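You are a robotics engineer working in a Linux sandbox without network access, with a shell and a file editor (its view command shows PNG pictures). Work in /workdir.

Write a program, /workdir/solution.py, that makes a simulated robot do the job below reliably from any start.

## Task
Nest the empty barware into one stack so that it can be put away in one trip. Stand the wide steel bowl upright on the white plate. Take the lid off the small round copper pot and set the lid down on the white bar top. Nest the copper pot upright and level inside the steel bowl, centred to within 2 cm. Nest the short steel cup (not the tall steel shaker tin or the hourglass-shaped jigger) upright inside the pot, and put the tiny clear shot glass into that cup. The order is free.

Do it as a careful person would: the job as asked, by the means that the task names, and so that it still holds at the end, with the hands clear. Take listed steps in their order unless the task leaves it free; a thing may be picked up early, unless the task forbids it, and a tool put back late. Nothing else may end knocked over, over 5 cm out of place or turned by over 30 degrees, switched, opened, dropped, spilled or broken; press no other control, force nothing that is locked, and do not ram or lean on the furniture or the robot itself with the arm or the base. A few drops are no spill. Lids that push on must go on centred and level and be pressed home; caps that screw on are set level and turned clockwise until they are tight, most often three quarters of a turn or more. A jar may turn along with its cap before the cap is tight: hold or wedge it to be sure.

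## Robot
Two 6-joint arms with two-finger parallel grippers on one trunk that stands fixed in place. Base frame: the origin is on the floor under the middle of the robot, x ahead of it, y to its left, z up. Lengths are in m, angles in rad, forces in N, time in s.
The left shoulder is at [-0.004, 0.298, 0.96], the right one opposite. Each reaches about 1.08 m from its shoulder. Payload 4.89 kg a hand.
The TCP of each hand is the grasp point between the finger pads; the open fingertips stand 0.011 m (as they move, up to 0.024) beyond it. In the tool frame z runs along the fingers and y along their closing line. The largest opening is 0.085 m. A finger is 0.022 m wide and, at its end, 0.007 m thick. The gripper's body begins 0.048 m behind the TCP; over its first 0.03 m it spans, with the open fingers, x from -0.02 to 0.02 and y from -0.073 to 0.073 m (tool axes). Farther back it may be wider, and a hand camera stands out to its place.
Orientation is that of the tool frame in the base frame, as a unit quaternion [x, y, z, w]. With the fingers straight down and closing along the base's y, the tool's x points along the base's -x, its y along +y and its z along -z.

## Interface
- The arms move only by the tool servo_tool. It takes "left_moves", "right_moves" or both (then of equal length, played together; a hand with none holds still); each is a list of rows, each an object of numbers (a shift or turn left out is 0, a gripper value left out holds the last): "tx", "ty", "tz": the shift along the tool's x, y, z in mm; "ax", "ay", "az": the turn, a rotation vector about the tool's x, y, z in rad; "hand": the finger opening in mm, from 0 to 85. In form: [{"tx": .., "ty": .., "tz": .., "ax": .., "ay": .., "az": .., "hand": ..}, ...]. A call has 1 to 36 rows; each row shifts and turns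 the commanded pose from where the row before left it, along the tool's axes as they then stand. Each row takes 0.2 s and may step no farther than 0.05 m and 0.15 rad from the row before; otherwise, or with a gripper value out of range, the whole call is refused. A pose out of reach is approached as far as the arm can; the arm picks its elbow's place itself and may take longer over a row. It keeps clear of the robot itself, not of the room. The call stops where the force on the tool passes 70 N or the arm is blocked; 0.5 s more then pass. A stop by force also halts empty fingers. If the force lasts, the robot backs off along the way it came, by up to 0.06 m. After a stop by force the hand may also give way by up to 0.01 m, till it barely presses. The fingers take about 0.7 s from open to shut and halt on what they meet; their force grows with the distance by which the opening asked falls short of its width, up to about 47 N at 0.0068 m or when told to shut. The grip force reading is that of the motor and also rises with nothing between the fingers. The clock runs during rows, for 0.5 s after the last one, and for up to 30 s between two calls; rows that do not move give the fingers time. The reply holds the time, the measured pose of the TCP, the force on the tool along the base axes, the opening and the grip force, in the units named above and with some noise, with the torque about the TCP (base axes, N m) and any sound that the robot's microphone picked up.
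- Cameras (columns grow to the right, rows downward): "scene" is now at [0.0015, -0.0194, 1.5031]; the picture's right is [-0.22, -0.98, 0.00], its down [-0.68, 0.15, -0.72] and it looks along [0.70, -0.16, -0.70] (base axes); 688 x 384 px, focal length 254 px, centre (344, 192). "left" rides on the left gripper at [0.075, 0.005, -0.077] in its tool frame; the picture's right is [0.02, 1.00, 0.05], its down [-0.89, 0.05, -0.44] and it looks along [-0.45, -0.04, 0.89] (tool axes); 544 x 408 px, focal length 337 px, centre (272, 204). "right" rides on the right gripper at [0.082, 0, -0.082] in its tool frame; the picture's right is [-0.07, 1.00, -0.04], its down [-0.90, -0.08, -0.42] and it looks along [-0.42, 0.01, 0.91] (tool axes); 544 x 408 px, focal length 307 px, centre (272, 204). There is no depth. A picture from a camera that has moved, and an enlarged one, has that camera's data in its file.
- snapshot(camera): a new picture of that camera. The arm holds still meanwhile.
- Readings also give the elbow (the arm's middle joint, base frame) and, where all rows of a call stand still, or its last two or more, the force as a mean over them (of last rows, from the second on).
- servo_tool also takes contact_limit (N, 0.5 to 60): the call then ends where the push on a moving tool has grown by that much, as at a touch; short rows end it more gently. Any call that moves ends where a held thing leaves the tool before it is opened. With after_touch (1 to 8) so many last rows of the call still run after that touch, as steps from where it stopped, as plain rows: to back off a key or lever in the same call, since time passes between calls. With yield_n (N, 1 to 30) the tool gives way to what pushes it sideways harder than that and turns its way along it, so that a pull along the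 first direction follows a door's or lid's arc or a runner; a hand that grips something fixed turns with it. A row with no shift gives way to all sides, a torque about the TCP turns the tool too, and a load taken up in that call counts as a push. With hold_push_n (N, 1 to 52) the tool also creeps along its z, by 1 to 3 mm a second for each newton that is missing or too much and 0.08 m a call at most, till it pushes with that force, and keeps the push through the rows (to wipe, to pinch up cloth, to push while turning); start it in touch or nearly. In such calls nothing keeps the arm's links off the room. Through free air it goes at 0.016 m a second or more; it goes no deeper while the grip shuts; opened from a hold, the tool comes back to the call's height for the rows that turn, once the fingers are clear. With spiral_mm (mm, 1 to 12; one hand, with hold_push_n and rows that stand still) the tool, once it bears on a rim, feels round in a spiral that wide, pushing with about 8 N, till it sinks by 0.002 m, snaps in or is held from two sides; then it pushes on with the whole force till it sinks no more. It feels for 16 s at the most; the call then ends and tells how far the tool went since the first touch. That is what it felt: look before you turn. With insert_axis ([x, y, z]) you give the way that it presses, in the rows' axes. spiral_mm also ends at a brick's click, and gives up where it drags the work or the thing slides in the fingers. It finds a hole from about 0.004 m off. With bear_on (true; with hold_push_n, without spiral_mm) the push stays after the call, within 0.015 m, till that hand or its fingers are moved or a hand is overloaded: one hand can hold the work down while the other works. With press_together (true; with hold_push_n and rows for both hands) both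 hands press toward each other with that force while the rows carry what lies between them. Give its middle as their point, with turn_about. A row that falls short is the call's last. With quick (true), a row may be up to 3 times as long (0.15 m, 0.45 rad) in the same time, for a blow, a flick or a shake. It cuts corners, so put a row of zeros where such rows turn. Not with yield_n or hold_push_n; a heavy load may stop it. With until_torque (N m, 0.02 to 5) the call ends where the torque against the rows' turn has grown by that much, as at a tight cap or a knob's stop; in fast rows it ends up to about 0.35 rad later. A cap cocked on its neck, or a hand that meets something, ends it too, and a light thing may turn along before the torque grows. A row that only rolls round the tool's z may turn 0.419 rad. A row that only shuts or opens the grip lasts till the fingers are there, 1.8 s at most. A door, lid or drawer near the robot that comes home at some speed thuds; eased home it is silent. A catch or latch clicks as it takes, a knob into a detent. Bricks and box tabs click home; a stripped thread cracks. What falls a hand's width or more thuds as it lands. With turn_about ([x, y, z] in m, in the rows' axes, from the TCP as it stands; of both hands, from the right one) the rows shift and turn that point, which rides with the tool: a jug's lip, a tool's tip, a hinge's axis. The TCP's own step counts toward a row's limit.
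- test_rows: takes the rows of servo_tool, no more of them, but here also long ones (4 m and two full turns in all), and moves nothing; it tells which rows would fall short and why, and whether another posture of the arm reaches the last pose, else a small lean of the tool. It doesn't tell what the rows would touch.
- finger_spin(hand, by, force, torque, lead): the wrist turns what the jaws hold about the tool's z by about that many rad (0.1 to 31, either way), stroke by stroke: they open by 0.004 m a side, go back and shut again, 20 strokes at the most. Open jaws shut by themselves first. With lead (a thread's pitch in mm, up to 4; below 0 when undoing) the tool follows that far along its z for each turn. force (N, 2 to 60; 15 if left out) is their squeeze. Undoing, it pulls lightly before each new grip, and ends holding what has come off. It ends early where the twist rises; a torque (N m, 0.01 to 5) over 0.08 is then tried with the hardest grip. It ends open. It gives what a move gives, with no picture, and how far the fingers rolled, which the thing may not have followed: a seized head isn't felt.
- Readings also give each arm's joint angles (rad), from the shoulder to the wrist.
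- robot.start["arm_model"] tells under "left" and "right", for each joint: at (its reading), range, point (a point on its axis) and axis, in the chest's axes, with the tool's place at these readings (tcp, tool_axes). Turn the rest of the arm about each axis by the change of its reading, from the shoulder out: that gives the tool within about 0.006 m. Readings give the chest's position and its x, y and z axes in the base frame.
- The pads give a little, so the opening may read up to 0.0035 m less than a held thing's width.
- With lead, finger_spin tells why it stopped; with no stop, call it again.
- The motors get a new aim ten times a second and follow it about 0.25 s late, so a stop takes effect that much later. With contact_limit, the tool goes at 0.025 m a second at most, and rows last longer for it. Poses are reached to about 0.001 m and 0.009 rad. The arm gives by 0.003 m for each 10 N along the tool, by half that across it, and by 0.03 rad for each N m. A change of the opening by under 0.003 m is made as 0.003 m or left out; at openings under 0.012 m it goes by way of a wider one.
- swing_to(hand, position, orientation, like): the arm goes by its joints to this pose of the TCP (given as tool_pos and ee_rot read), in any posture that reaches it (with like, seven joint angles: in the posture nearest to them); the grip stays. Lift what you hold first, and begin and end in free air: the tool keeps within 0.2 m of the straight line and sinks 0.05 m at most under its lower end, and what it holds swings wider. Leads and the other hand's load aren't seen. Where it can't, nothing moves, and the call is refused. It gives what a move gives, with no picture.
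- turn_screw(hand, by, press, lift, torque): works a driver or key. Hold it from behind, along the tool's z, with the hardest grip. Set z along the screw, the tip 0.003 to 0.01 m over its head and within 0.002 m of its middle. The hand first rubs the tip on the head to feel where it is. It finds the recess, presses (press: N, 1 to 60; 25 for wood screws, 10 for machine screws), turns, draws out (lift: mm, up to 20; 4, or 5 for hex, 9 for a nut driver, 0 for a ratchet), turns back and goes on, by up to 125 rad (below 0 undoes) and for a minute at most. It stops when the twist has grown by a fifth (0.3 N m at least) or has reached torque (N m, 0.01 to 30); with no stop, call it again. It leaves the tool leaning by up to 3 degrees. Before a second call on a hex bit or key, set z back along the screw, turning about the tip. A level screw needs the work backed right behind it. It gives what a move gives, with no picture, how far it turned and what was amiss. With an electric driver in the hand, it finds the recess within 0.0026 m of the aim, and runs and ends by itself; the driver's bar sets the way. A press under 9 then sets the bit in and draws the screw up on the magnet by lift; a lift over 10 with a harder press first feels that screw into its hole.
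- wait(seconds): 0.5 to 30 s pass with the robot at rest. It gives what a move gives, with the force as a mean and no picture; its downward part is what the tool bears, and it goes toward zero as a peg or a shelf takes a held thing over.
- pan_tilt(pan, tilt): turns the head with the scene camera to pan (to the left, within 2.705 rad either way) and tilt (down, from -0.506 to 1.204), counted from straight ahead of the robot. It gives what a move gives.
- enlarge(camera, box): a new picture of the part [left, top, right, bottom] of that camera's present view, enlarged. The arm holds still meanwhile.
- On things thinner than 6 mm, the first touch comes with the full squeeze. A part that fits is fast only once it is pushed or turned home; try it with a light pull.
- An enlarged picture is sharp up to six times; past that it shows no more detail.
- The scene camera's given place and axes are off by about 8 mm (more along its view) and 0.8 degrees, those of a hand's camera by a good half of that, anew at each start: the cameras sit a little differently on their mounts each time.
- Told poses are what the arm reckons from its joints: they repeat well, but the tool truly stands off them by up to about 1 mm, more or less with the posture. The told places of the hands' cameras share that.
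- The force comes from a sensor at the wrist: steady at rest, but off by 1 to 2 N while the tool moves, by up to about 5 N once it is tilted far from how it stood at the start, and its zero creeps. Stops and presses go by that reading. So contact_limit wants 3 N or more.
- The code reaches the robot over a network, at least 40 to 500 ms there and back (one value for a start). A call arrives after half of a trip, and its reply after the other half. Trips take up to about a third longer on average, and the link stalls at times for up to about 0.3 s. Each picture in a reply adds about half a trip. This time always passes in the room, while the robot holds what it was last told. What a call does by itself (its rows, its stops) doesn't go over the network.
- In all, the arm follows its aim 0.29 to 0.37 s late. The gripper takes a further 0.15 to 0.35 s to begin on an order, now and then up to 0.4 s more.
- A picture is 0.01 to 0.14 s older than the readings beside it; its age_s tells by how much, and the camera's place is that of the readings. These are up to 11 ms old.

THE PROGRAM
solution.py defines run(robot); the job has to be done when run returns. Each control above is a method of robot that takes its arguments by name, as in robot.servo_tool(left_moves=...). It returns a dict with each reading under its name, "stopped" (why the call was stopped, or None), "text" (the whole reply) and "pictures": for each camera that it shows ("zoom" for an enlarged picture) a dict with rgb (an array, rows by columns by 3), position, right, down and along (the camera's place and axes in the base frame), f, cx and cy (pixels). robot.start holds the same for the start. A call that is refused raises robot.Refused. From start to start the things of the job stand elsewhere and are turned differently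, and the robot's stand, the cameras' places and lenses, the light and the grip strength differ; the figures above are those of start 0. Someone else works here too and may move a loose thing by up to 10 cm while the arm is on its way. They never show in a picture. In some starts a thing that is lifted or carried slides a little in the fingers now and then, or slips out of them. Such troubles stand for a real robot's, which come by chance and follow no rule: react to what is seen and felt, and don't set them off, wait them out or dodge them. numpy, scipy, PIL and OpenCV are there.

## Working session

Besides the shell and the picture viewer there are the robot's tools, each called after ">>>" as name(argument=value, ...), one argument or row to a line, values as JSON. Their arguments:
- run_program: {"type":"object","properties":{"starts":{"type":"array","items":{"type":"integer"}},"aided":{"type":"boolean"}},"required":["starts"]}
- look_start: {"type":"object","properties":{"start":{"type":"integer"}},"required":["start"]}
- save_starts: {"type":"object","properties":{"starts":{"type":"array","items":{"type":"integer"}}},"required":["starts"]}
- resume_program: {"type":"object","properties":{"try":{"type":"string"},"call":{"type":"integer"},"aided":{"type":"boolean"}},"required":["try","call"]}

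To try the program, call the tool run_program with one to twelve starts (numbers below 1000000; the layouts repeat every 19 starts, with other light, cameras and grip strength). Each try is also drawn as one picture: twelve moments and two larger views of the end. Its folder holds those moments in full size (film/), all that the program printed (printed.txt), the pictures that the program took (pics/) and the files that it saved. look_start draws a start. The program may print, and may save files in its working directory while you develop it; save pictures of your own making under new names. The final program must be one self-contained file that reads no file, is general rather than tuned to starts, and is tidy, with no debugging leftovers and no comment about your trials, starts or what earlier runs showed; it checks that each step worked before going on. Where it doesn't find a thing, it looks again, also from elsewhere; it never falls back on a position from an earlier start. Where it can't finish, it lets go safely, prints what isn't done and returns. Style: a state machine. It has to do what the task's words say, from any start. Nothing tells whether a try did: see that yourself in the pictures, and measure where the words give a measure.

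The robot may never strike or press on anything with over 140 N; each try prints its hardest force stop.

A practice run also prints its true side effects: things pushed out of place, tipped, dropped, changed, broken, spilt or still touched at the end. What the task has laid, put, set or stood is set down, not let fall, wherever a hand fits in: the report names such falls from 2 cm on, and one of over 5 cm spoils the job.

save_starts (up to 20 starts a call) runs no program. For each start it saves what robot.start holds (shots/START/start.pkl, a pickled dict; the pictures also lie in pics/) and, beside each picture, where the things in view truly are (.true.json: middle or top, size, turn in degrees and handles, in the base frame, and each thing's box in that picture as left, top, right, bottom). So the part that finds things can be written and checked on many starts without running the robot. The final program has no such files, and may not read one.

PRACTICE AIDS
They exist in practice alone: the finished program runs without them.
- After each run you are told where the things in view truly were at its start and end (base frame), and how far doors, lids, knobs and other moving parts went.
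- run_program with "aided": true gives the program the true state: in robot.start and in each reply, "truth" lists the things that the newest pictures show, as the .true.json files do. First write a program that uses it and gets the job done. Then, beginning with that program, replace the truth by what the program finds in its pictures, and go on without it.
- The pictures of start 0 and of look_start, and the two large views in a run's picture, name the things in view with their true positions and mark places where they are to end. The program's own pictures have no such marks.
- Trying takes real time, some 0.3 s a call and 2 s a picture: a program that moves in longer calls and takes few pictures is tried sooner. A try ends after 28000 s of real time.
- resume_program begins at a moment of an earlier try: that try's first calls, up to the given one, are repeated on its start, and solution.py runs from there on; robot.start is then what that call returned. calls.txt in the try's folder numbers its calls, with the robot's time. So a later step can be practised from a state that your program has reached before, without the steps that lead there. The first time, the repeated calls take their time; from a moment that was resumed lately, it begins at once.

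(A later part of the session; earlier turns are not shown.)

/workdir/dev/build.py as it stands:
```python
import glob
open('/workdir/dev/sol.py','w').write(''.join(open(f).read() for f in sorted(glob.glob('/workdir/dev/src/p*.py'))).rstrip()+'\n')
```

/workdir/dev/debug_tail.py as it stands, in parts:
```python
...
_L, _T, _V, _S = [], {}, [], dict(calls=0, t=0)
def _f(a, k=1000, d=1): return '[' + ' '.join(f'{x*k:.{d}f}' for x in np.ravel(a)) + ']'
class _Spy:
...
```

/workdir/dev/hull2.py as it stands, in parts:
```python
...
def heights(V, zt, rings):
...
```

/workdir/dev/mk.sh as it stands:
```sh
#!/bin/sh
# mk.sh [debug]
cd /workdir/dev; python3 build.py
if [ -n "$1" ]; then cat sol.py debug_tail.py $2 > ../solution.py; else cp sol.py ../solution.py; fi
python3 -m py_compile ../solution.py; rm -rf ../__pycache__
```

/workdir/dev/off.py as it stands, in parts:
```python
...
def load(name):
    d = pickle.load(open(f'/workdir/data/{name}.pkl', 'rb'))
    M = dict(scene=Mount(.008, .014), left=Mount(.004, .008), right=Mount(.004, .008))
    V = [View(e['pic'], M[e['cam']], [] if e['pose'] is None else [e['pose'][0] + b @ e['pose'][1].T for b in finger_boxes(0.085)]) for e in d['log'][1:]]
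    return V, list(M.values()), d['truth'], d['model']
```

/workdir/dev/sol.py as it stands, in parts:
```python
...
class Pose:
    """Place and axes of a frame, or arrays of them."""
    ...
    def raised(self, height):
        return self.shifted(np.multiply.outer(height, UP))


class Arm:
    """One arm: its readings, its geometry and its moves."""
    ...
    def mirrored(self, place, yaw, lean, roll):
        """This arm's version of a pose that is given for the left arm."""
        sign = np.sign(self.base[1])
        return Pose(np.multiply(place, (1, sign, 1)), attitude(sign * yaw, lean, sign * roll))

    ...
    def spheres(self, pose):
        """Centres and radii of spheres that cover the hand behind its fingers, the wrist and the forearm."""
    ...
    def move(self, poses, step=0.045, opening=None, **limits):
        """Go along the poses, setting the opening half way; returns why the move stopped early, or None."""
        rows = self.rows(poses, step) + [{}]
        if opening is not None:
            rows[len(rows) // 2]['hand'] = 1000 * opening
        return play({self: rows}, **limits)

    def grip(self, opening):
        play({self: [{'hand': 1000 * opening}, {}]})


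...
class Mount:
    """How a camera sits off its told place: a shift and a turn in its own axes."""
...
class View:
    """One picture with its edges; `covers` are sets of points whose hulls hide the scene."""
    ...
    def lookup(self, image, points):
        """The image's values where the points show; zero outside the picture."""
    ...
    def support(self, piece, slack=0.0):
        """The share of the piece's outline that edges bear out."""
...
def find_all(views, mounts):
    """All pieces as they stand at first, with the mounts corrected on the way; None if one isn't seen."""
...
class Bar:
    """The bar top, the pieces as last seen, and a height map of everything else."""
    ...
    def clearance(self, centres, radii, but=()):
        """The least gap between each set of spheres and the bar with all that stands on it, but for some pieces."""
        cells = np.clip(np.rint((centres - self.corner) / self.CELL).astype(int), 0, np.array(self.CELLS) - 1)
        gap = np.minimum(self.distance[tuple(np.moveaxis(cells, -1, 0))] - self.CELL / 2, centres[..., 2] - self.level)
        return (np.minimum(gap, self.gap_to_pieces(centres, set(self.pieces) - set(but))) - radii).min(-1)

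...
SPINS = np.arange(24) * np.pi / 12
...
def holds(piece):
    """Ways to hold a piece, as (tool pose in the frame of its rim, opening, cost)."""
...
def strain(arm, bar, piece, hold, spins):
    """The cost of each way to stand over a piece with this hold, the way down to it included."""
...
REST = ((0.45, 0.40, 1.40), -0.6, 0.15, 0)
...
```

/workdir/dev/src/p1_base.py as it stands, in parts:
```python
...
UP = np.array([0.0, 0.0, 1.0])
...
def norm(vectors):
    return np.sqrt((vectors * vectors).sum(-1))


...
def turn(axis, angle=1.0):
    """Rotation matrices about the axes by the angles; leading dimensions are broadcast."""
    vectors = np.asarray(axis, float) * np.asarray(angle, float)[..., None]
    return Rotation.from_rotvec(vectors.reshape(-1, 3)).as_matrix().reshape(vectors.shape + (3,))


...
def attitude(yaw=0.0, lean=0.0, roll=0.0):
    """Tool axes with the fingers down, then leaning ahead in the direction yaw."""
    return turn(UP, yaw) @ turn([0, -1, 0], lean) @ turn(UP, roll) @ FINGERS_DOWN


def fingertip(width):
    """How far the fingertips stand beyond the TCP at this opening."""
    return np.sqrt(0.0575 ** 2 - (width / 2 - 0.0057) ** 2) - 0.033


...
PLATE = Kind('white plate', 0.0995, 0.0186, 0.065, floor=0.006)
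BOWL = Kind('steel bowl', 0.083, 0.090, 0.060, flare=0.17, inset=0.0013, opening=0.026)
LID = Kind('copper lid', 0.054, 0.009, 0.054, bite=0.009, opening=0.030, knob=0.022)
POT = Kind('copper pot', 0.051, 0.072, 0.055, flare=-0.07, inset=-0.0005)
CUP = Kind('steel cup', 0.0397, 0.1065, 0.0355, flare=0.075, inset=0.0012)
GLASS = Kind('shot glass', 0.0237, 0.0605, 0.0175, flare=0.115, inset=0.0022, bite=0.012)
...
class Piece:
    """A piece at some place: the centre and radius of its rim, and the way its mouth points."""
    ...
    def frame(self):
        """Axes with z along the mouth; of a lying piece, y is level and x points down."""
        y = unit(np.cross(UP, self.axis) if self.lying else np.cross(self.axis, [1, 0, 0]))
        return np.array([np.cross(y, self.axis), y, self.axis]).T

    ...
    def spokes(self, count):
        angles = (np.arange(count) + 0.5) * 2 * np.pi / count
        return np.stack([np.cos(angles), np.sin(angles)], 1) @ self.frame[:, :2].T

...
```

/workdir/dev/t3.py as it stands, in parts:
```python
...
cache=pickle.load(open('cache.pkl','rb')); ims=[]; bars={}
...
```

```bash
cd /workdir && cat dev/sheet.py; cat dev/off.py; cat dev/sm.py; python3 - <<'E'
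from PIL import Image
ims=[Image.open(f'runs/014_start1/pics/{n}.png') for n in ('051_zoom','052_zoom','053_left')]
W=sum(i.width for i in ims); s=Image.new('RGB',(W,max(i.height for i in ims))); x=0
for i in ims: s.paste(i,(x,0)); x+=i.width
s.thumbnail((1500,600)); s.save('dev/pics/a.png')
E
```

```text
import sys
from PIL import Image, ImageDraw
def sheet(out, files, cols, scale=1.0):
    ims=[Image.open(f).convert('RGB') if isinstance(f,str) else Image.fromarray(f) for f in files]
    if scale!=1: ims=[i.resize((int(i.width*scale),int(i.height*scale)),Image.LANCZOS) for i in ims]
    w=max(i.width for i in ims); h=max(i.height for i in ims)
    W=Image.new('RGB',(w*cols,h*((len(ims)+cols-1)//cols)))
    for k,i in enumerate(ims):
        if isinstance(files[k],str): ImageDraw.Draw(i).text((3,3),'/'.join(files[k].split('/')[-3::2]),fill=(255,0,0))
        W.paste(i,((k%cols)*w,(k//cols)*h))
    W.save(out)
if __name__=='__main__':
    sheet(sys.argv[1],sys.argv[4:],int(sys.argv[2]),float(sys.argv[3]))
import build, pickle, time
from sol import *
from vis import finger_boxes
np.set_printoptions(precision=1, suppress=True, linewidth=200)
NAMES = {PLATE:'side plate', BOWL:'steel ice bowl', LID:'copper lid', POT:'copper pot', CUP:'steel julep cup', GLASS:'shot glass'}
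def load(name):
    d = pickle.load(open(f'/workdir/data/{name}.pkl', 'rb'))
    M = dict(scene=Mount(.008, .014), left=Mount(.004, .008), right=Mount(.004, .008))
    V = [View(e['pic'], M[e['cam']], [] if e['pose'] is None else [e['pose'][0] + b @ e['pose'][1].T for b in finger_boxes(0.085)]) for e in d['log'][1:]]
    return V, list(M.values()), d['truth'], d['model']
import sys,re,glob
# one-line summary per run: state letters and anomalies
for d in sorted(glob.glob(f'/workdir/runs/{sys.argv[1]}_*'), key=lambda x:int(x.split('start')[1])):
    out=[]; worst=0
    for l in open(d+'/log.txt'):
        l=re.sub(r'(steel|copper|white|shot) ','',l.strip())
        if m:=re.search(r'CHOOSE c(\S+)(?: cpu\d+)? (\w+) (\w)\w+ .*lean (\S+) .*into (\w+)',l): out.append(f"| {m[2]}{'>aside' if m[5]=='None' and m[2]!='lid' else ''} {m[3]}"+(f' c{m[1]}' if float(m[1])>4 else ''))
        elif m:=re.search(r'locate (\w+) v(\d*) (\S+) (.*?)(?:err|at) \[(.*)\] tilt (\d+)',l):
            ev=sum(max(float(x[1:])-.5,0) for x in m[4].split())
            if m[3]=='None' or float(m[3])>(16 if m[1]=='glass' else 5): out.append(f'{m[1]}~{m[3]}')
            if m[3]!='None' and ev<0.4: out.append(f'weak:{m[1]}v{m[2]}={ev:.2f}')
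            if 'err' in l and m[3]!='None': worst=max(worst,*[abs(float(x)) for x in m[5].split()[:2]])
        elif m:=re.search(r'GRASP.* w (\S+) off \[\S+ \S+ (\S+)\]',l):
            if abs(float(m[2]))>3.5 or not 2<float(m[1])<14: out.append(f'grasp(w{m[1]},z{m[2]})')
        elif m:=re.search(r'LOWER.* off \[\S+ \S+ (\S+)\](?:.*foot (\S+))?',l):
            if abs(float(m[1]))>3.5: out.append(f'low{m[1]}'+(f'/f{m[2]}' if m[2] else ''))
        elif m:=re.search(r'stopped in row (\d+).*: (.{22})',l): out.append(f'SLIP{m[1]}' if 'held thing' in l else f'STOP({m[2]})')
        elif 'out of reach' in l: out.append('reach'+re.search(r'joint (\d)|$',l).group(0)[-1:])
        elif l.startswith('!'): out.append(l[:30])
        elif m:=re.search(r'SEARCH.*-> (\w+).*tilt (\S+)',l): out.append(f'SEARCH({m[2]})' if m[1]!='SEARCH' else 'SEARCH-fail')
        elif re.search('GIVE_UP|Error',l): out.append(l[:80])
    print(d.split('start')[1],f'e{worst:.1f}',' '.join(out))Traceback (most recent call last):
  File "<stdin>", line 5, in <module>
    fp = builtins.open(filename, "w+b")
FileNotFoundError: [Errno 2] No such file or directory: 'dev/pics/a.png'
```

View /workdir/dev/pics/a.png

```text
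The path /workdir/dev/pics/a.png does not exist. Please provide a valid path.
```

```bash
cd /workdir && ls; python3 dev/sheet.py pics/a.png 3 0.75 runs/014_start1/pics/{051_zoom,052_zoom,053_left}.png runs/014_start1/pics/{062_zoom,063_zoom,064_left}.png
```

```text
data
dev
pics
runs
shots
solution.py
start0
```

View /workdir/pics/a.png

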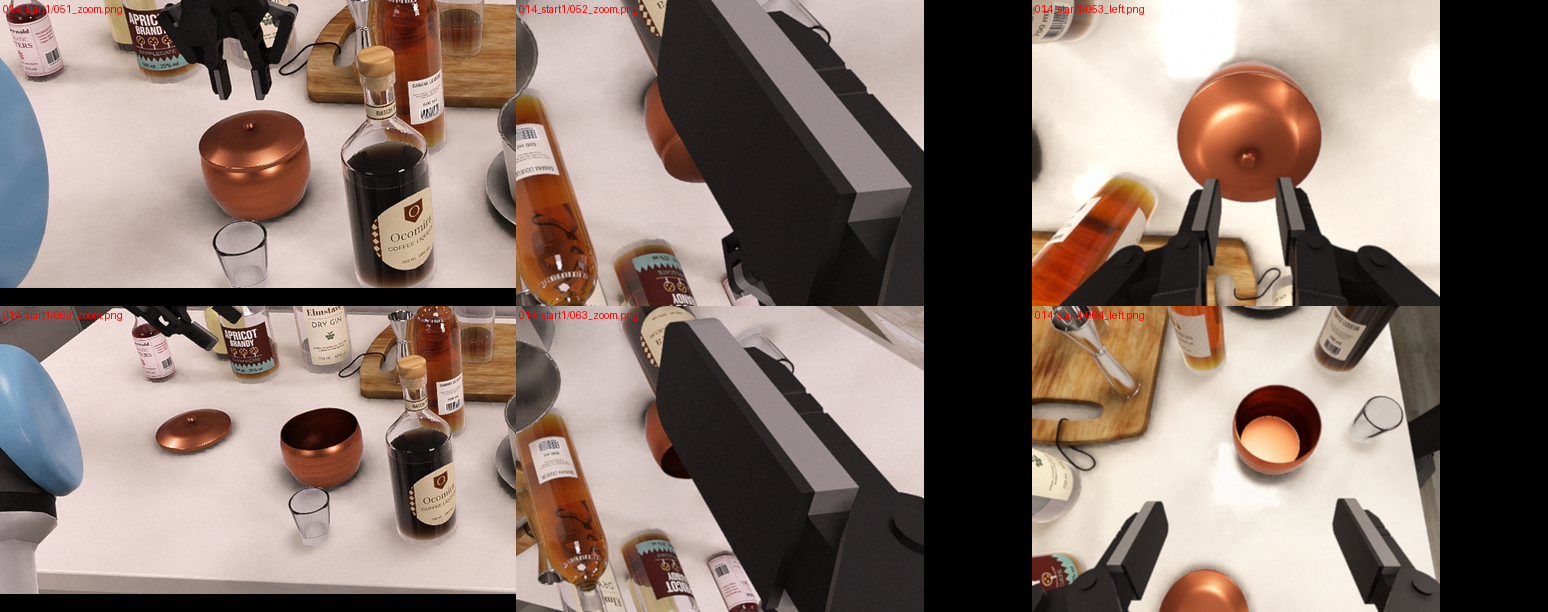

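```bash
cd /workdir; for r in runs/01[2-4]_*; do grep -A4 "CHOOSE.*lid" $r/log.txt | grep -E "CHOOSE|GRASP" | head -2 | cut -c1-110; done; sed -n 50,62p runs/014_start7/calls.txt | cut -c1-260; ls runs/014_start7/film; ls runs/014_start7/pics | grep png | sed -n 25,40p | tr '\n' ' '
```

```text
43 t70 CHOOSE copper lid left spins [3.4 3.4] lean 0.00 goal [0.870 0.550 0.900] into None
58 t101 CHOOSE copper lid left spins [3.4 3.4] lean 0.00 goal [0.870 0.550 0.900] into None
41 t61 CHOOSE copper lid left spins [3.9 3.7] lean 0.00 goal [0.870 0.550 0.900] into None
46 t72 GRASP w 12.3 off [-0.2 -0.3 -1.4]
51 t62 CHOOSE c7.6 copper lid left spins [3.7 3.4] lean 0.20 goal [0.720 0.460 0.909] into None
56 t71 GRASP w 12.8 off [0.4 -1.0 0.1]
41 t54 CHOOSE c2.8 copper lid left spins [0.0 0.3] lean 0.00 goal [0.870 0.460 0.907] into None
46 t63 GRASP w 12.8 off [0.2 0.9 -2.9]
45 t54 CHOOSE c2.9 copper lid left spins [3.1 3.1] lean 0.00 goal [0.870 0.370 0.899] into None
50 t63 GRASP w 12.8 off [0.1 0.3 -0.8]
41 t54 CHOOSE c4.1 copper lid left spins [0.0 6.0] lean 0.00 goal [0.720 0.160 0.918] into None
46 t63 GRASP w 12.7 off [0.3 0.5 -0.9]
41 t52 CHOOSE c8.3 copper lid left spins [1.0 0.3] lean 0.39 goal [0.690 0.310 0.913] into None
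46 t62 GRASP w 0.0 off [-0.1 -1.6 5.3]
40 t60 CHOOSE c4.6 copper lid left spins [3.1 2.9] lean 0.00 goal [0.690 0.160 0.907] into None
45 t71 GRASP w 12.8 off [0.8 0.8 -2.4]
50 70.5 s servo_tool
51 72.2 s servo_tool
52 72.3 s enlarge
53 72.5 s enlarge
54 72.6 s snapshot
55 78.9 s servo_tool
56 78.9 s enlarge
57 79.1 s enlarge
58 79.3 s snapshot
59 82.9 s servo_tool
60 84.1 s servo_tool
61 85.8 s servo_tool
62 87.9 s servo_tool
00_0s.png
01_17s.png
02_35s.png
03_57s.png
04_72s.png
05_90s.png
06_100s.png
07_121s.png
08_142s.png
09_169s.png
10_188s.png
11_219s.png
039_right.png 040_zoom.png 045_zoom.png 046_right.png 047_zoom.png 051_zoom.png 052_zoom.png 053_left.png 061_zoom.png 062_zoom.png 063_left.png 066_zoom.png 067_zoom.png 068_left.png 076_zoom.png 077_zoom.png 
```

```bash
cd /workdir && f=$(ls runs/014_start7/pics/*.png | sed -n 29,31p); python3 dev/sheet.py pics/a.png 3 0.8 $f runs/014_start7/film/0[456]*.png
```

```text
(no output)
```

View /workdir/pics/a.png

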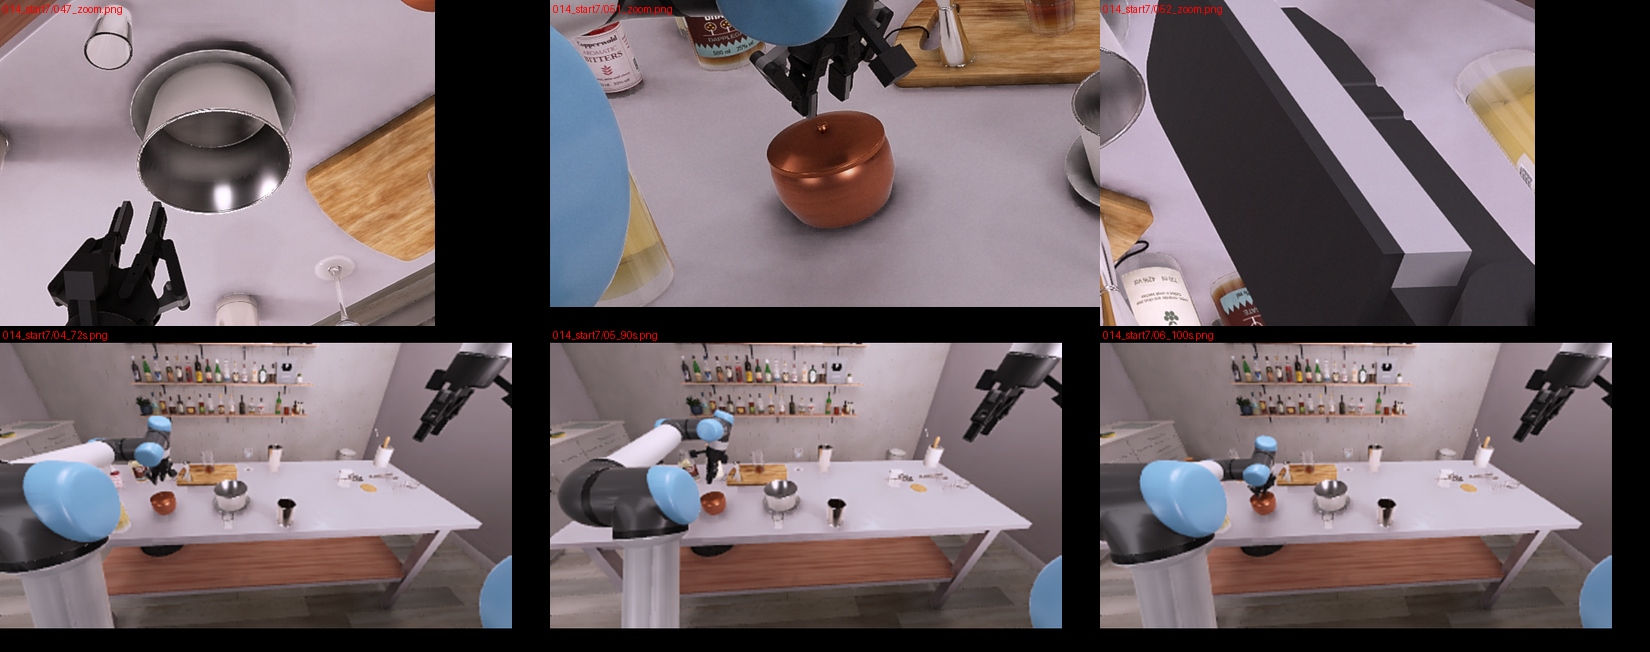

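```bash
cd /workdir/dev && cat t3.py t4.py build.py; cat > rec.py <<'E'
from off import *
import types
KINDS = {k.name: k for k in (PLATE, BOWL, LID, POT, CUP, GLASS)}
class R:
    def __init__(s, run):
        s.d = d = pickle.load(open(f'/workdir/runs/{run}/rec.pkl', 'rb'))
        s.M = dict(scene=Mount(.008, .014), left=Mount(.004, .008), right=Mount(.004, .008))
        for k, e in d['mounts'].items(): s.M[k].error = e
        s.cache = {}
    def view(s, i):
        if i not in s.cache:
            v = s.d['views'][i]
            s.cache[i] = View({**v['pic'], 'rgb': cv2.imdecode(v['pic']['rgb'], 1)}, s.M[v['cam']], v['covers']); s.cache[i].cam = v['cam']; s.cache[i].id = i
        return s.cache[i]
    def truth(s, i): return s.d['views'][i]['truth']
    def arms(s):
        robot = types.SimpleNamespace(start={'arm_model': s.d['model'], 'chest position': [0, 0, 0.9598]})
        rd = {}
        arms = [Arm(robot, side, rd) for side in ('left', 'right')]
        for a in arms:
            p = a.mirrored(*REST); rd[a.side + '_tool_pos'] = p.place; rd[a.side + '_ee_rot'] = Rotation.from_matrix(p.axes).as_quat(); rd[a.side + '_width'] = .085
        return arms
    def bar(s):
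        for m in s.M.values(): m.error = np.zeros(6)
        V = [s.view(i) for i in range(16)]
        return Bar(find_all(V, list(s.M.values())), V)
E
python3 - <<'E'
from rec import *
r=R('014_start7'); bar=r.bar(); arms=r.arms()
for n,t in r.truth(25).items():
    if 'centre' in t and t['centre'][1]>0.2 and t['centre'][0]<1.3: print(n,t['centre'],t['size'])
lid=bar.pieces[LID]
for hold,op,c in holds(lid):
    s=strain(arms[0],bar,lid,hold,SPINS); i=s.argmin()
    pose=Pose(lid.centre, lid.frame@turn(UP,SPINS[i]))@hold
    cs,rs=arms[0].spheres(pose)
    g=[bar.clearance(cs[k:k+1],rs[k:k+1],(LID,POT)) for k in range(len(rs))]
    print(round(c,1),round(s.min(),1),np.argmin(g),round(min(g),3),cs[np.argmin(g)]*1000)
E
```

```text
from off import *
from sheet import sheet
import sys
cache=pickle.load(open('cache.pkl','rb')); ims=[]; bars={}
def draw(bar,T):
    H=bar.heights
    im = cv2.applyColorMap(np.clip(H/38*255, 0, 255).astype(np.uint8), cv2.COLORMAP_TURBO)[..., ::-1].copy(); im[H == 0] = 255; im[(bar.room==0)&(H==0)] = 150
    im = cv2.resize(im[::-1, ::-1], None, fx=2, fy=2, interpolation=cv2.INTER_NEAREST)
    px = lambda c: (int((0.94-c[1])*200+1), int((1.39-c[0])*200+1)); line=''
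    for p in bar.pieces.values(): cv2.circle(im,px(p.centre),int(p.radius*200),(0,150,0))
    for n, t in T.items():
        if 'centre' in t and not n.endswith(('cap', 'stopper', 'cube', 'bowl', 'plate', 'lid', 'pot', 'cup', 'shot glass')):
            c = t['centre']; cv2.circle(im, px(c), int(t['size'][0]*100), (0, 0, 0), 1)
            m = norm((bar.ground-c)[...,:2]) < t['size'][0]/2
            if m.any(): line += f" {n[:6]} {(t['foot_top_z'][1]-bar.level)*100:.0f}/{H[m].max()}({(H[m]>5).mean()*100:.0f}%)"
    return im,line
if __name__=='__main__':
  for s in range(19):
    V,M,T,model=load(s); P,err=cache[s]
    for m,e in zip(M,err): m.error=e
    t0=time.time(); bar=Bar(P,V); bars[s]=(bar,T,model)
    im,line=draw(bar,T); cv2.putText(im,str(s),(5,210),0,0.5,(0,0,0)); ims.append(im)
    print(s,f"{(bar.level-T['white bar top']['top'][2])*1000:.1f}",line,f'{time.time()-t0:.1f}s')
  sheet('../pics/a.png',ims,4); pickle.dump(bars,open('bars.pkl','wb'))
from off import *
from t3 import draw, sheet
import types, sys
bars=pickle.load(open('bars.pkl','rb')); ims=[]
px = lambda c: (int((0.94-c[1])*200+1), int((1.39-c[0])*200+1))
for s,(bar,T,model) in bars.items():
    robot=types.SimpleNamespace(start={'arm_model':model,'chest position':[0,0,0.9598]})
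    arms=[Arm(robot,h,{}) for h in ('left','right')]; im,_=draw(bar,T); line=''; t0=time.time()
    bott=[(np.array(t['centre'][:2]),max(t['size'][:2])/2,t['foot_top_z'][1]) for n,t in T.items() if 'centre' in t and n not in NAMES.values()]
    for kind in (BOWL,LID,POT,CUP,GLASS):
        piece=bar.pieces[kind]
        goals=[(Piece.standing(kind,p,bar.level),c) for p,c in zip(*bar.free_spots(kind))] if kind is LID else [(bar.nest(kind),0)]
        plan,cost=choose_plan(arms,bar,piece,goals)
        lift=HOVER+(0 if kind is LID else max(bar.pieces[k].centre[2] for k in STACK[:STACK.index(kind)])-plan.goal.circles()[1][0][2])
        a=plan.column(plan.tool(piece,0),0,HOVER)[-1]; b=plan.column(plan.tool(plan.goal,1),0,lift)[-1]
        path=route(plan,bar,a,b)
        H=[plan.held(p) for p in path]; hmax=max(h.hull()[:,2].min() for h in H)-bar.level
        g=1
        for p in path+[plan.tool(piece,0),plan.tool(plan.goal,1)]:
            C,R=plan.arm.spheres(p); C=np.r_[C,plan.held(p).hull()]; R=np.r_[R,np.zeros(24)]
            for c,r,top in bott: g=min(g,(np.hypot(np.maximum(norm(C[:,:2]-c)-r,0),np.maximum(C[:,2]-top,0))-R).min())
        for h0,h1 in zip(H,H[1:]): cv2.line(im,px(h0.middle),px(h1.middle),(255,0,255) if h0.hull()[:,2].min()-bar.level>0.06 else (0,0,0))
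        cv2.circle(im,px(plan.goal.centre),int(kind.radius*200),(200,120,0)) if kind is LID else 0
        line+=f" | {plan.arm.side[0]} {cost:.1f} l{abs(plan.hold.axes[0,2]):.1f} h{hmax*100:.0f} t{np.arccos(min(min(h.axis[2] for h in H),1)):.2f} g{g*100:.0f} r{max(abs(plan.arm.posture(p)[2]) for p in path):.1f}"
        bar.pieces[kind]=plan.goal
    print(s,line,f'{time.time()-t0:.0f}s'); cv2.putText(im,str(s),(5,210),0,0.5,(0,0,0)); ims.append(im)
sheet('../pics/a.png',ims,4)
import glob
open('/workdir/dev/sol.py','w').write(''.join(open(f).read() for f in sorted(glob.glob('/workdir/dev/src/p*.py'))).rstrip()+'\n')
copper lid [0.764, 0.448, 0.986] [0.109, 0.109, 0.031]
copper pot [0.764, 0.448, 0.939] [0.112, 0.109, 0.072]
rested tequila bottle stopper [0.637, 0.599, 1.225] [0.03, 0.03, 0.028]
rested tequila bottle [0.637, 0.599, 1.065] [0.08, 0.08, 0.324]
steel jigger [1.026, 0.403, 0.983] [0.042, 0.041, 0.121]
dry gin bottle stopper [1.099, 0.573, 1.109] [0.035, 0.035, 0.032]
mixing glass [1.116, 0.299, 0.996] [0.084, 0.084, 0.146]
wooden serving board [1.127, 0.312, 0.913] [0.388, 0.268, 0.019]Traceback (most recent call last):
  File "<stdin>", line 4, in <module>
KeyError: 'size'
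```

```bash
cd /workdir/dev && python3 - <<'E'
from rec import *
r=R('014_start7'); bar=r.bar(); arms=r.arms()
lid=bar.pieces[LID]
for hold,op,c in holds(lid):
  for arm in arms[:1]:
    s=strain(arm,bar,lid,hold,SPINS); i=s.argmin()
    pose=Pose(lid.centre, lid.frame@turn(UP,SPINS[i]))@hold
    cs,rs=arm.spheres(pose)
    g=[bar.clearance(cs[k:k+1],rs[k:k+1],(LID,POT)) for k in range(len(rs))]
    print(round(c,1),round(s.min(),1),np.argmin(g),round(min(g),3),cs[np.argmin(g)]*1000)
    if c==0: print(cs[10:]*1000)
m=norm((bar.ground-[.637,.599,0])[...,:2])<0.08
i,j=np.nonzero(m); print(bar.heights[i.min():i.max()+1,j.min():j.max()+1])
E
```

```text
0 101.4 12 -0.025 [ 636.3  549.6 1260. ]
[[ 665.6  426.  1260. ]
 [ 650.2  491.2 1260. ]
 [ 636.3  549.6 1260. ]
 [ 573.8  534.8 1272. ]
 [ 511.3  519.9 1283.9]
 [ 448.8  505.1 1295.9]
 [ 386.3  490.3 1307.9]
 [ 323.8  475.4 1319.9]
 [ 261.3  460.6 1331.9]]
0.8 15.4 12 0.005 [ 670.5  512.5 1261.8]
3.2 0.2 12 0.038 [ 600.3  474.5 1214.5]
0 101.4 12 -0.025 [ 636.3  549.6 1260. ]
[[ 665.6  426.  1260. ]
 [ 650.2  491.2 1260. ]
 [ 636.3  549.6 1260. ]
 [ 573.8  534.8 1272. ]
 [ 511.3  519.9 1283.9]
 [ 448.8  505.1 1295.9]
 [ 386.3  490.3 1307.9]
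 [ 323.8  475.4 1319.9]
 [ 261.3  460.6 1331.9]]
0.8 15.2 12 0.005 [ 670.5  512.5 1261.8]
3.2 0.2 13 0.038 [ 639.8  469.7 1263.2]
[[ 0  0  0  0  0  0  0  0  0  0  0  0  0  0  0  0]
 [ 0  0  0  0  0  0  0  0  0  0  0  0  0  0  0  0]
 [ 0  0  0  0  0  0  0  0  0  0  0  0  0  0  0  0]
 [ 0  0  0  0  0  0  0  0  0  0  0  0  0  0  0  0]
 [ 0  0  0  0  0  0  0  0  0  0  0  0  0  0  0  0]
 [ 0  0  0  0 29 34 34 34 34 23 22 21  0  0  0  0]
 [ 0  0  0  0 29 34 34 34 34 34 22 22 19  0  0  0]
 [ 0  0  0 13 29 34 34 34 34 34 34 22 21  3  0  0]
 [ 0  0  0  0 34 34 34 34 34 34 34 32 21 13  7  0]
 [ 0  0  0  0 34 34 34 34 34 34 34 33 21 13 12  0]
 [ 0  0  0  0  3 21 32 34 34 34 34 33 14 13 13 12]
 [ 0  0  0  0  0  5 20 32 32 32 32 31 14 14 13 12]
 [ 0  0  0  0  0  0  0  3 32 31  3  3 14 12 13 12]
 [ 0  0  0  0  0  0  0  0  0  0  0  0  0  0  0  0]
 [ 0  0  0  0  0  0  0  0  0  0  0  0  0  0  0  0]
 [ 0  0  0  0  0  0  0  0  0  0  0  0  0  0  0  0]]
```

```bash
cd /workdir/dev && cat > x_knob.py <<'E'

def run(robot):
    robot = _Spy(robot); rd = dict(robot.start)
    robot.start.setdefault('arm_model', _MODEL)
    arm = Arm(robot, 'left', rd)
    for lean, yaw, shift, opening in [(0,0,0,.03),(0,0,0,.022),(.2,0,0,.03),(.3,0,0,.03),(.4,0,0,.03),(.4,0,.005,.03),(.4,1,.005,.03),(.4,0,.008,.03),(.55,0,.008,.03),(.3,0,.005,.03),(0,0,.008,.03)]:
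        robot.snapshot(camera='left'); t = _T['copper lid']; top = np.r_[t['centre'][:2], t['foot_top_z'][1]]
        axes = attitude(yaw, lean, 0); a = axes[:, 2]
        pose = Pose(top - 0.009 * UP - fingertip(0.013) * a + shift * np.array([np.cos(yaw), np.sin(yaw), 0]), axes)
        arm.move([pose.raised(0.025)], opening=opening); arm.grip(opening)
        s = arm.move([pose.raised(-0.012)], 0.003, contact_limit=3); z = arm.pose.place - pose.place
        arm.move([arm.pose.raised(0.0015)]); z2 = arm.pose.place - pose.place
        arm.grip(0); w = arm.width
        s2 = arm.move([arm.pose.raised(0.012)], 0.01); robot.snapshot(camera='left'); t2 = _T['copper lid']
        print(lean, yaw, shift, opening, 'touch', _f(z), _f(z2[2]), f'w {w*1000:.1f} {arm.width*1000:.1f}', 'lid', _f(np.subtract(t2['centre'], t['centre'])), t2['tilt'], (s2 or '')[:50])
        arm.move([arm.pose.raised(-0.012)], 0.004); arm.grip(opening); arm.move([arm.pose.raised(0.03)])
E
python3 - <<'E'
import pickle
m=pickle.load(open('/workdir/runs/014_start14/rec.pkl','rb'))['model']
open('/workdir/dev/x_model.py','w').write('\n_MODEL = '+repr(m)+'\n')
E
cat x_model.py x_knob.py > x.py; ./mk.sh debug x.py; sed -n 44,52p ../runs/014_start14/calls.txt; grep -n "" ../runs/014_start14/log.txt | sed -n 20,30p | cut -c1-120
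```

```text
44 54.6 s snapshot
45 54.7 s enlarge
46 59.2 s servo_tool
47 62.9 s servo_tool
48 62.9 s enlarge
49 63.0 s enlarge
50 63.1 s snapshot
51 67.2 s servo_tool
52 68.3 s servo_tool
20:47 t63 AIM
21:     locate copper lid v28 0.5 s1.00 r0.00 l1.00 err [-0.2 -0.0 -10.3] tilt 0/0
22:50 t63 GRASP w 12.8 off [0.1 0.3 -0.8]
23:53 t70 CARRY w 12.8 off [-0.5 0.3 30.5] held err [0.8 0.6 -12.1] tilt 0/1
24:54 t73 ALIGN
25:54 t73 LOWER w 12.8 off [0.4 -0.2 -0.5] held err [0.2 0.6 -12.1] tilt 0/0 foot 1
26:55 t76 RELEASE
27:57 t79 VERIFY
28:     locate copper lid v31 2.1 s1.00 r0.00 l1.00 err [-1.4 0.6 -9.1] tilt 1/0
29:60 t79 CHOOSE c0.8 copper pot left spins [0.0 0.0] lean 0.15 goal [0.848 -0.034 0.972] into steel bowl
30:60 t79 APPROACH
```

>>> resume_program(
  try="014_start14",
  call=50,
  aided=true,
)

```text
start 14: the program ran to its end; ended at 219 s after 121 calls; force stops 0; side effects: none; picture: runs/015_start14/film.png
truly, at the start (base frame, m): steel ice bowl middle [0.932, -0.266, 0.935], turned 102.0 degrees; side plate middle [0.848, -0.034, 0.9], turned 72.0 degrees; copper lid middle [0.737, 0.244, 0.972], turned -108.0 degrees; white bar top top [0.964, -0.18, 0.89], turned -93.0 degrees; copper pot middle [0.737, 0.244, 0.926], turned -108.0 degrees; steel julep cup middle [0.646, -0.339, 0.944], turned 47.0 degrees; shot glass middle [0.647, 0.013, 0.92], turned -97.0 degrees
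truly, at the end (base frame, m): steel ice bowl middle [0.848, -0.034, 0.942], turned 146.0 degrees; side plate middle [0.849, -0.034, 0.9], turned 72.0 degrees; copper lid middle [0.738, 0.24, 0.972], turned -108.0 degrees; white bar top top [0.964, -0.18, 0.89], turned -93.0 degrees; copper pot middle [0.74, 0.241, 0.926], turned -108.0 degrees; steel julep cup middle [0.646, -0.339, 0.944], turned 47.0 degrees; shot glass middle [0.647, 0.013, 0.92], turned -97.0 degrees; herb liqueur bottle middle [0.829, 0.441, 1.033], turned -171.0 degrees; steel jigger middle [1.061, 0.199, 0.968], turned -93.0 degrees; grape brandy bottle stopper middle [0.726, -0.553, 1.146], turned 27.0 degrees; mixing glass middle [1.138, 0.084, 0.982], turned -93.0 degrees; dry gin bottle middle [1.156, 0.358, 0.993], turned -93.0 degrees
0 0 0 0.03 touch [0.3 0.5 -3.3] [-2.0] w 12.8 12.8 lid [0.0 0.0 12.0] 0 
0 0 0 0.022 touch [0.0 0.4 -2.6] [-1.2] w 12.8 12.8 lid [0.0 0.0 12.0] 0 
0.2 0 0 0.03 touch [0.2 -0.6 -1.3] [0.2] w 12.8 12.8 lid [0.0 -1.0 13.0] 0 
0.3 0 0 0.03 touch [-0.4 -0.1 -0.2] [1.6] w 12.8 12.8 lid [0.0 0.0 12.0] 0 
0.4 0 0 0.03 touch [0.1 -0.4 0.6] [1.9] w 12.8 12.8 lid [1.0 -1.0 13.0] 0 
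0.4 0 0.005 0.03 touch [0.0 -0.5 1.0] [2.6] w 12.8 12.8 lid [0.0 -1.0 12.0] 0 
0.4 1 0.005 0.03 touch [0.1 -0.5 0.8] [2.6] w 12.8 12.8 lid [0.0 0.0 12.0] 0 
0.4 0 0.008 0.03 touch [0.1 -0.3 0.9] [1.9] w 12.8 12.8 lid [1.0 -1.0 12.0] 0 
0.55 0 0.008 0.03 touch [0.6 0.3 2.6] [3.6] w 12.8 12.8 lid [0.0 0.0 12.0] 0 
0.3 0 0.005 0.03 touch [-0.3 0.6 -0.0] [1.4] w 12.8 12.8 lid [0.0 0.0 12.0] 0 
0 0 0.008 0.03 touch [0.0 -0.3 -3.2] [-2.2] w 12.8 12.8 lid [0.0 0.0 13.0] 0
```

```bash
cd /workdir/dev && python3 - <<'E'
s=open('x_knob.py').read()
import re
s=re.sub(r"in \[\(0,0,0,\.03\).*\]:", "in [(.4,1,0,.03),(.4,1,.005,.03),(.4,1,0,.022),(.3,1,0,.03),(.3,2,0,.03)]:", s)
s=s.replace("    for lean","    roll = 0 if (arm.pose.axes[:,0] @ attitude(1,.4,0)[:,0]) > 0 else np.pi\n    for lean",1).replace("attitude(yaw, lean, 0)","attitude(yaw, lean, roll)")
open('x_knob7.py','w').write(s)
E
cat x_model.py x_knob7.py > x.py; ./mk.sh debug x.py
```

```text
(no output)
```

>>> resume_program(
  try="014_start7",
  call=46,
  aided=true,
)

```text
start 7: the program ran to its end; ended at 133 s after 55 calls; force stops 0; side effects: none; picture: runs/016_start7/film.png
truly, at the start (base frame, m): steel ice bowl middle [0.962, -0.27, 0.949], turned -77.0 degrees; side plate middle [0.821, 0.124, 0.913], turned 14.0 degrees; copper lid middle [0.764, 0.448, 0.986], turned 138.0 degrees; white bar top top [0.976, 0.014, 0.903], turned -86.0 degrees; copper pot middle [0.764, 0.448, 0.939], turned 138.0 degrees; steel julep cup middle [0.685, -0.14, 0.957], turned -4.0 degrees; shot glass middle [0.649, 0.12, 0.933], turned -13.0 degrees
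truly, at the end (base frame, m): steel ice bowl middle [0.821, 0.124, 0.955], turned -63.0 degrees; side plate middle [0.821, 0.124, 0.913], turned 14.0 degrees; copper lid middle [0.766, 0.447, 0.986], turned 139.0 degrees; white bar top top [0.976, 0.014, 0.903], turned -86.0 degrees; copper pot middle [0.764, 0.448, 0.939], turned 138.0 degrees; steel julep cup middle [0.685, -0.14, 0.957], turned -4.0 degrees; shot glass middle [0.649, 0.12, 0.933], turned -13.0 degrees; rested tequila bottle middle [0.637, 0.599, 1.065], turned -114.0 degrees; steel jigger middle [1.026, 0.403, 0.983], turned -86.0 degrees; dry gin bottle middle [1.099, 0.573, 1.007], turned -86.0 degrees; mixing glass middle [1.116, 0.299, 0.996], turned -86.0 degrees; wooden serving board middle [1.127, 0.312, 0.913], turned -86.0 degrees; apricot brandy bottle middle [1.061, 0.711, 1.0], turned -60.0 degrees
0.4 1 0 0.03 touch [0.1 0.0 0.6] [1.5] w 12.9 12.9 lid [0.0 0.0 12.0] 0 
0.4 1 0.005 0.03 touch [0.3 -0.4 0.7] [1.7] w 12.9 12.9 lid [1.0 0.0 11.0] 0 
0.4 1 0 0.022 touch [-0.2 -0.3 1.3] [2.2] w 12.9 12.9 lid [0.0 -1.0 12.0] 0 
0.3 1 0 0.03 touch [0.0 0.1 -0.6] [0.4] w 12.9 12.9 lid [1.0 0.0 12.0] 0 
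0.3 2 0 0.03 touch [0.4 -0.5 -0.5] [0.8] w 12.9 12.9 lid [0.0 0.0 12.0] 0
```

```bash
cd /workdir/dev && cat > t5.py <<'E'
from rec import *
import glob
for run in sorted(glob.glob('../runs/01[2-4]_*')):
    r=R(run.split('/')[-1]); out={True:[],False:[]}
    for i,v in enumerate(r.d['views'][:60]):
        T=v['truth']
        if 'copper pot' not in T or 'centre' not in T['copper pot'] or i<2: continue
        c=np.array(T['copper pot']['centre']); l=np.array(T['copper lid']['centre'])
        if norm((c-T['steel julep cup']['centre'])[:2])<.05: break
        on=norm((c-l)[:2])<.01
        p=Piece(LID,np.r_[c[:2],T['copper pot']['foot_top_z'][1]+0.003],.053); V=r.view(i)
        if V.support(p,.003)<.7: continue
        pts = p.centre + p.radius * np.concatenate([part * p.spokes(24) for part in (0.35, 0.6, 0.8)])
        pts = pts[V.lookup(V.clear, pts) > 0]
        col=V.lookup(V.image,pts)/V.white
        out[bool(on)].append(f"{v['cam'][0]}{np.percentile(col[:,0],20)*100:.0f}")
    print(run[8:],'ON',' '.join(out[True][-12:]),'OFF',' '.join(out[False][:8]))
E
python3 t5.py
```

```text
012_start3 ON l71 l75 l51 l53 l68 l74 s47 s46 s46 l46 OFF s47 l43 s15 s13 l17 s11 l42 s15
013_start3 ON l54 l72 l74 l52 l53 l68 s47 s46 s46 l47 OFF s15 s10 l20 s26 l20 s25 s23 r25
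014_start0 ON l70 l72 l57 r51 l59 l79 s49 s49 s49 r40 l60 OFF s14 s14 r16 l13 s26 r23 l15 s26
014_start1 ON l53 l70 l72 l51 l60 l65 l58 s44 s38 l48 OFF s12 l19 s10 l22 s10 l26 s9 l22
014_start14 ON l62 l61 l55 r61 l58 l54 l55 s38 l48 s39 s33 l43 OFF s11 s9 l15 s20 r21 l16
014_start4 ON l73 l91 l89 l63 l66 l75 s47 l57 OFF s12 s12 l15 s28 r26 l19 s27
014_start7 ON s43 l63 s44 l45 s43 l54 s43 l56 s44 l58 s45 s43 OFF 
014_start8 ON l51 r33 l53 l77 l56 s43 l53 s44 l54 s40 r33 l41 OFF s13 r14 l17 s24 r22 l19 s24
```

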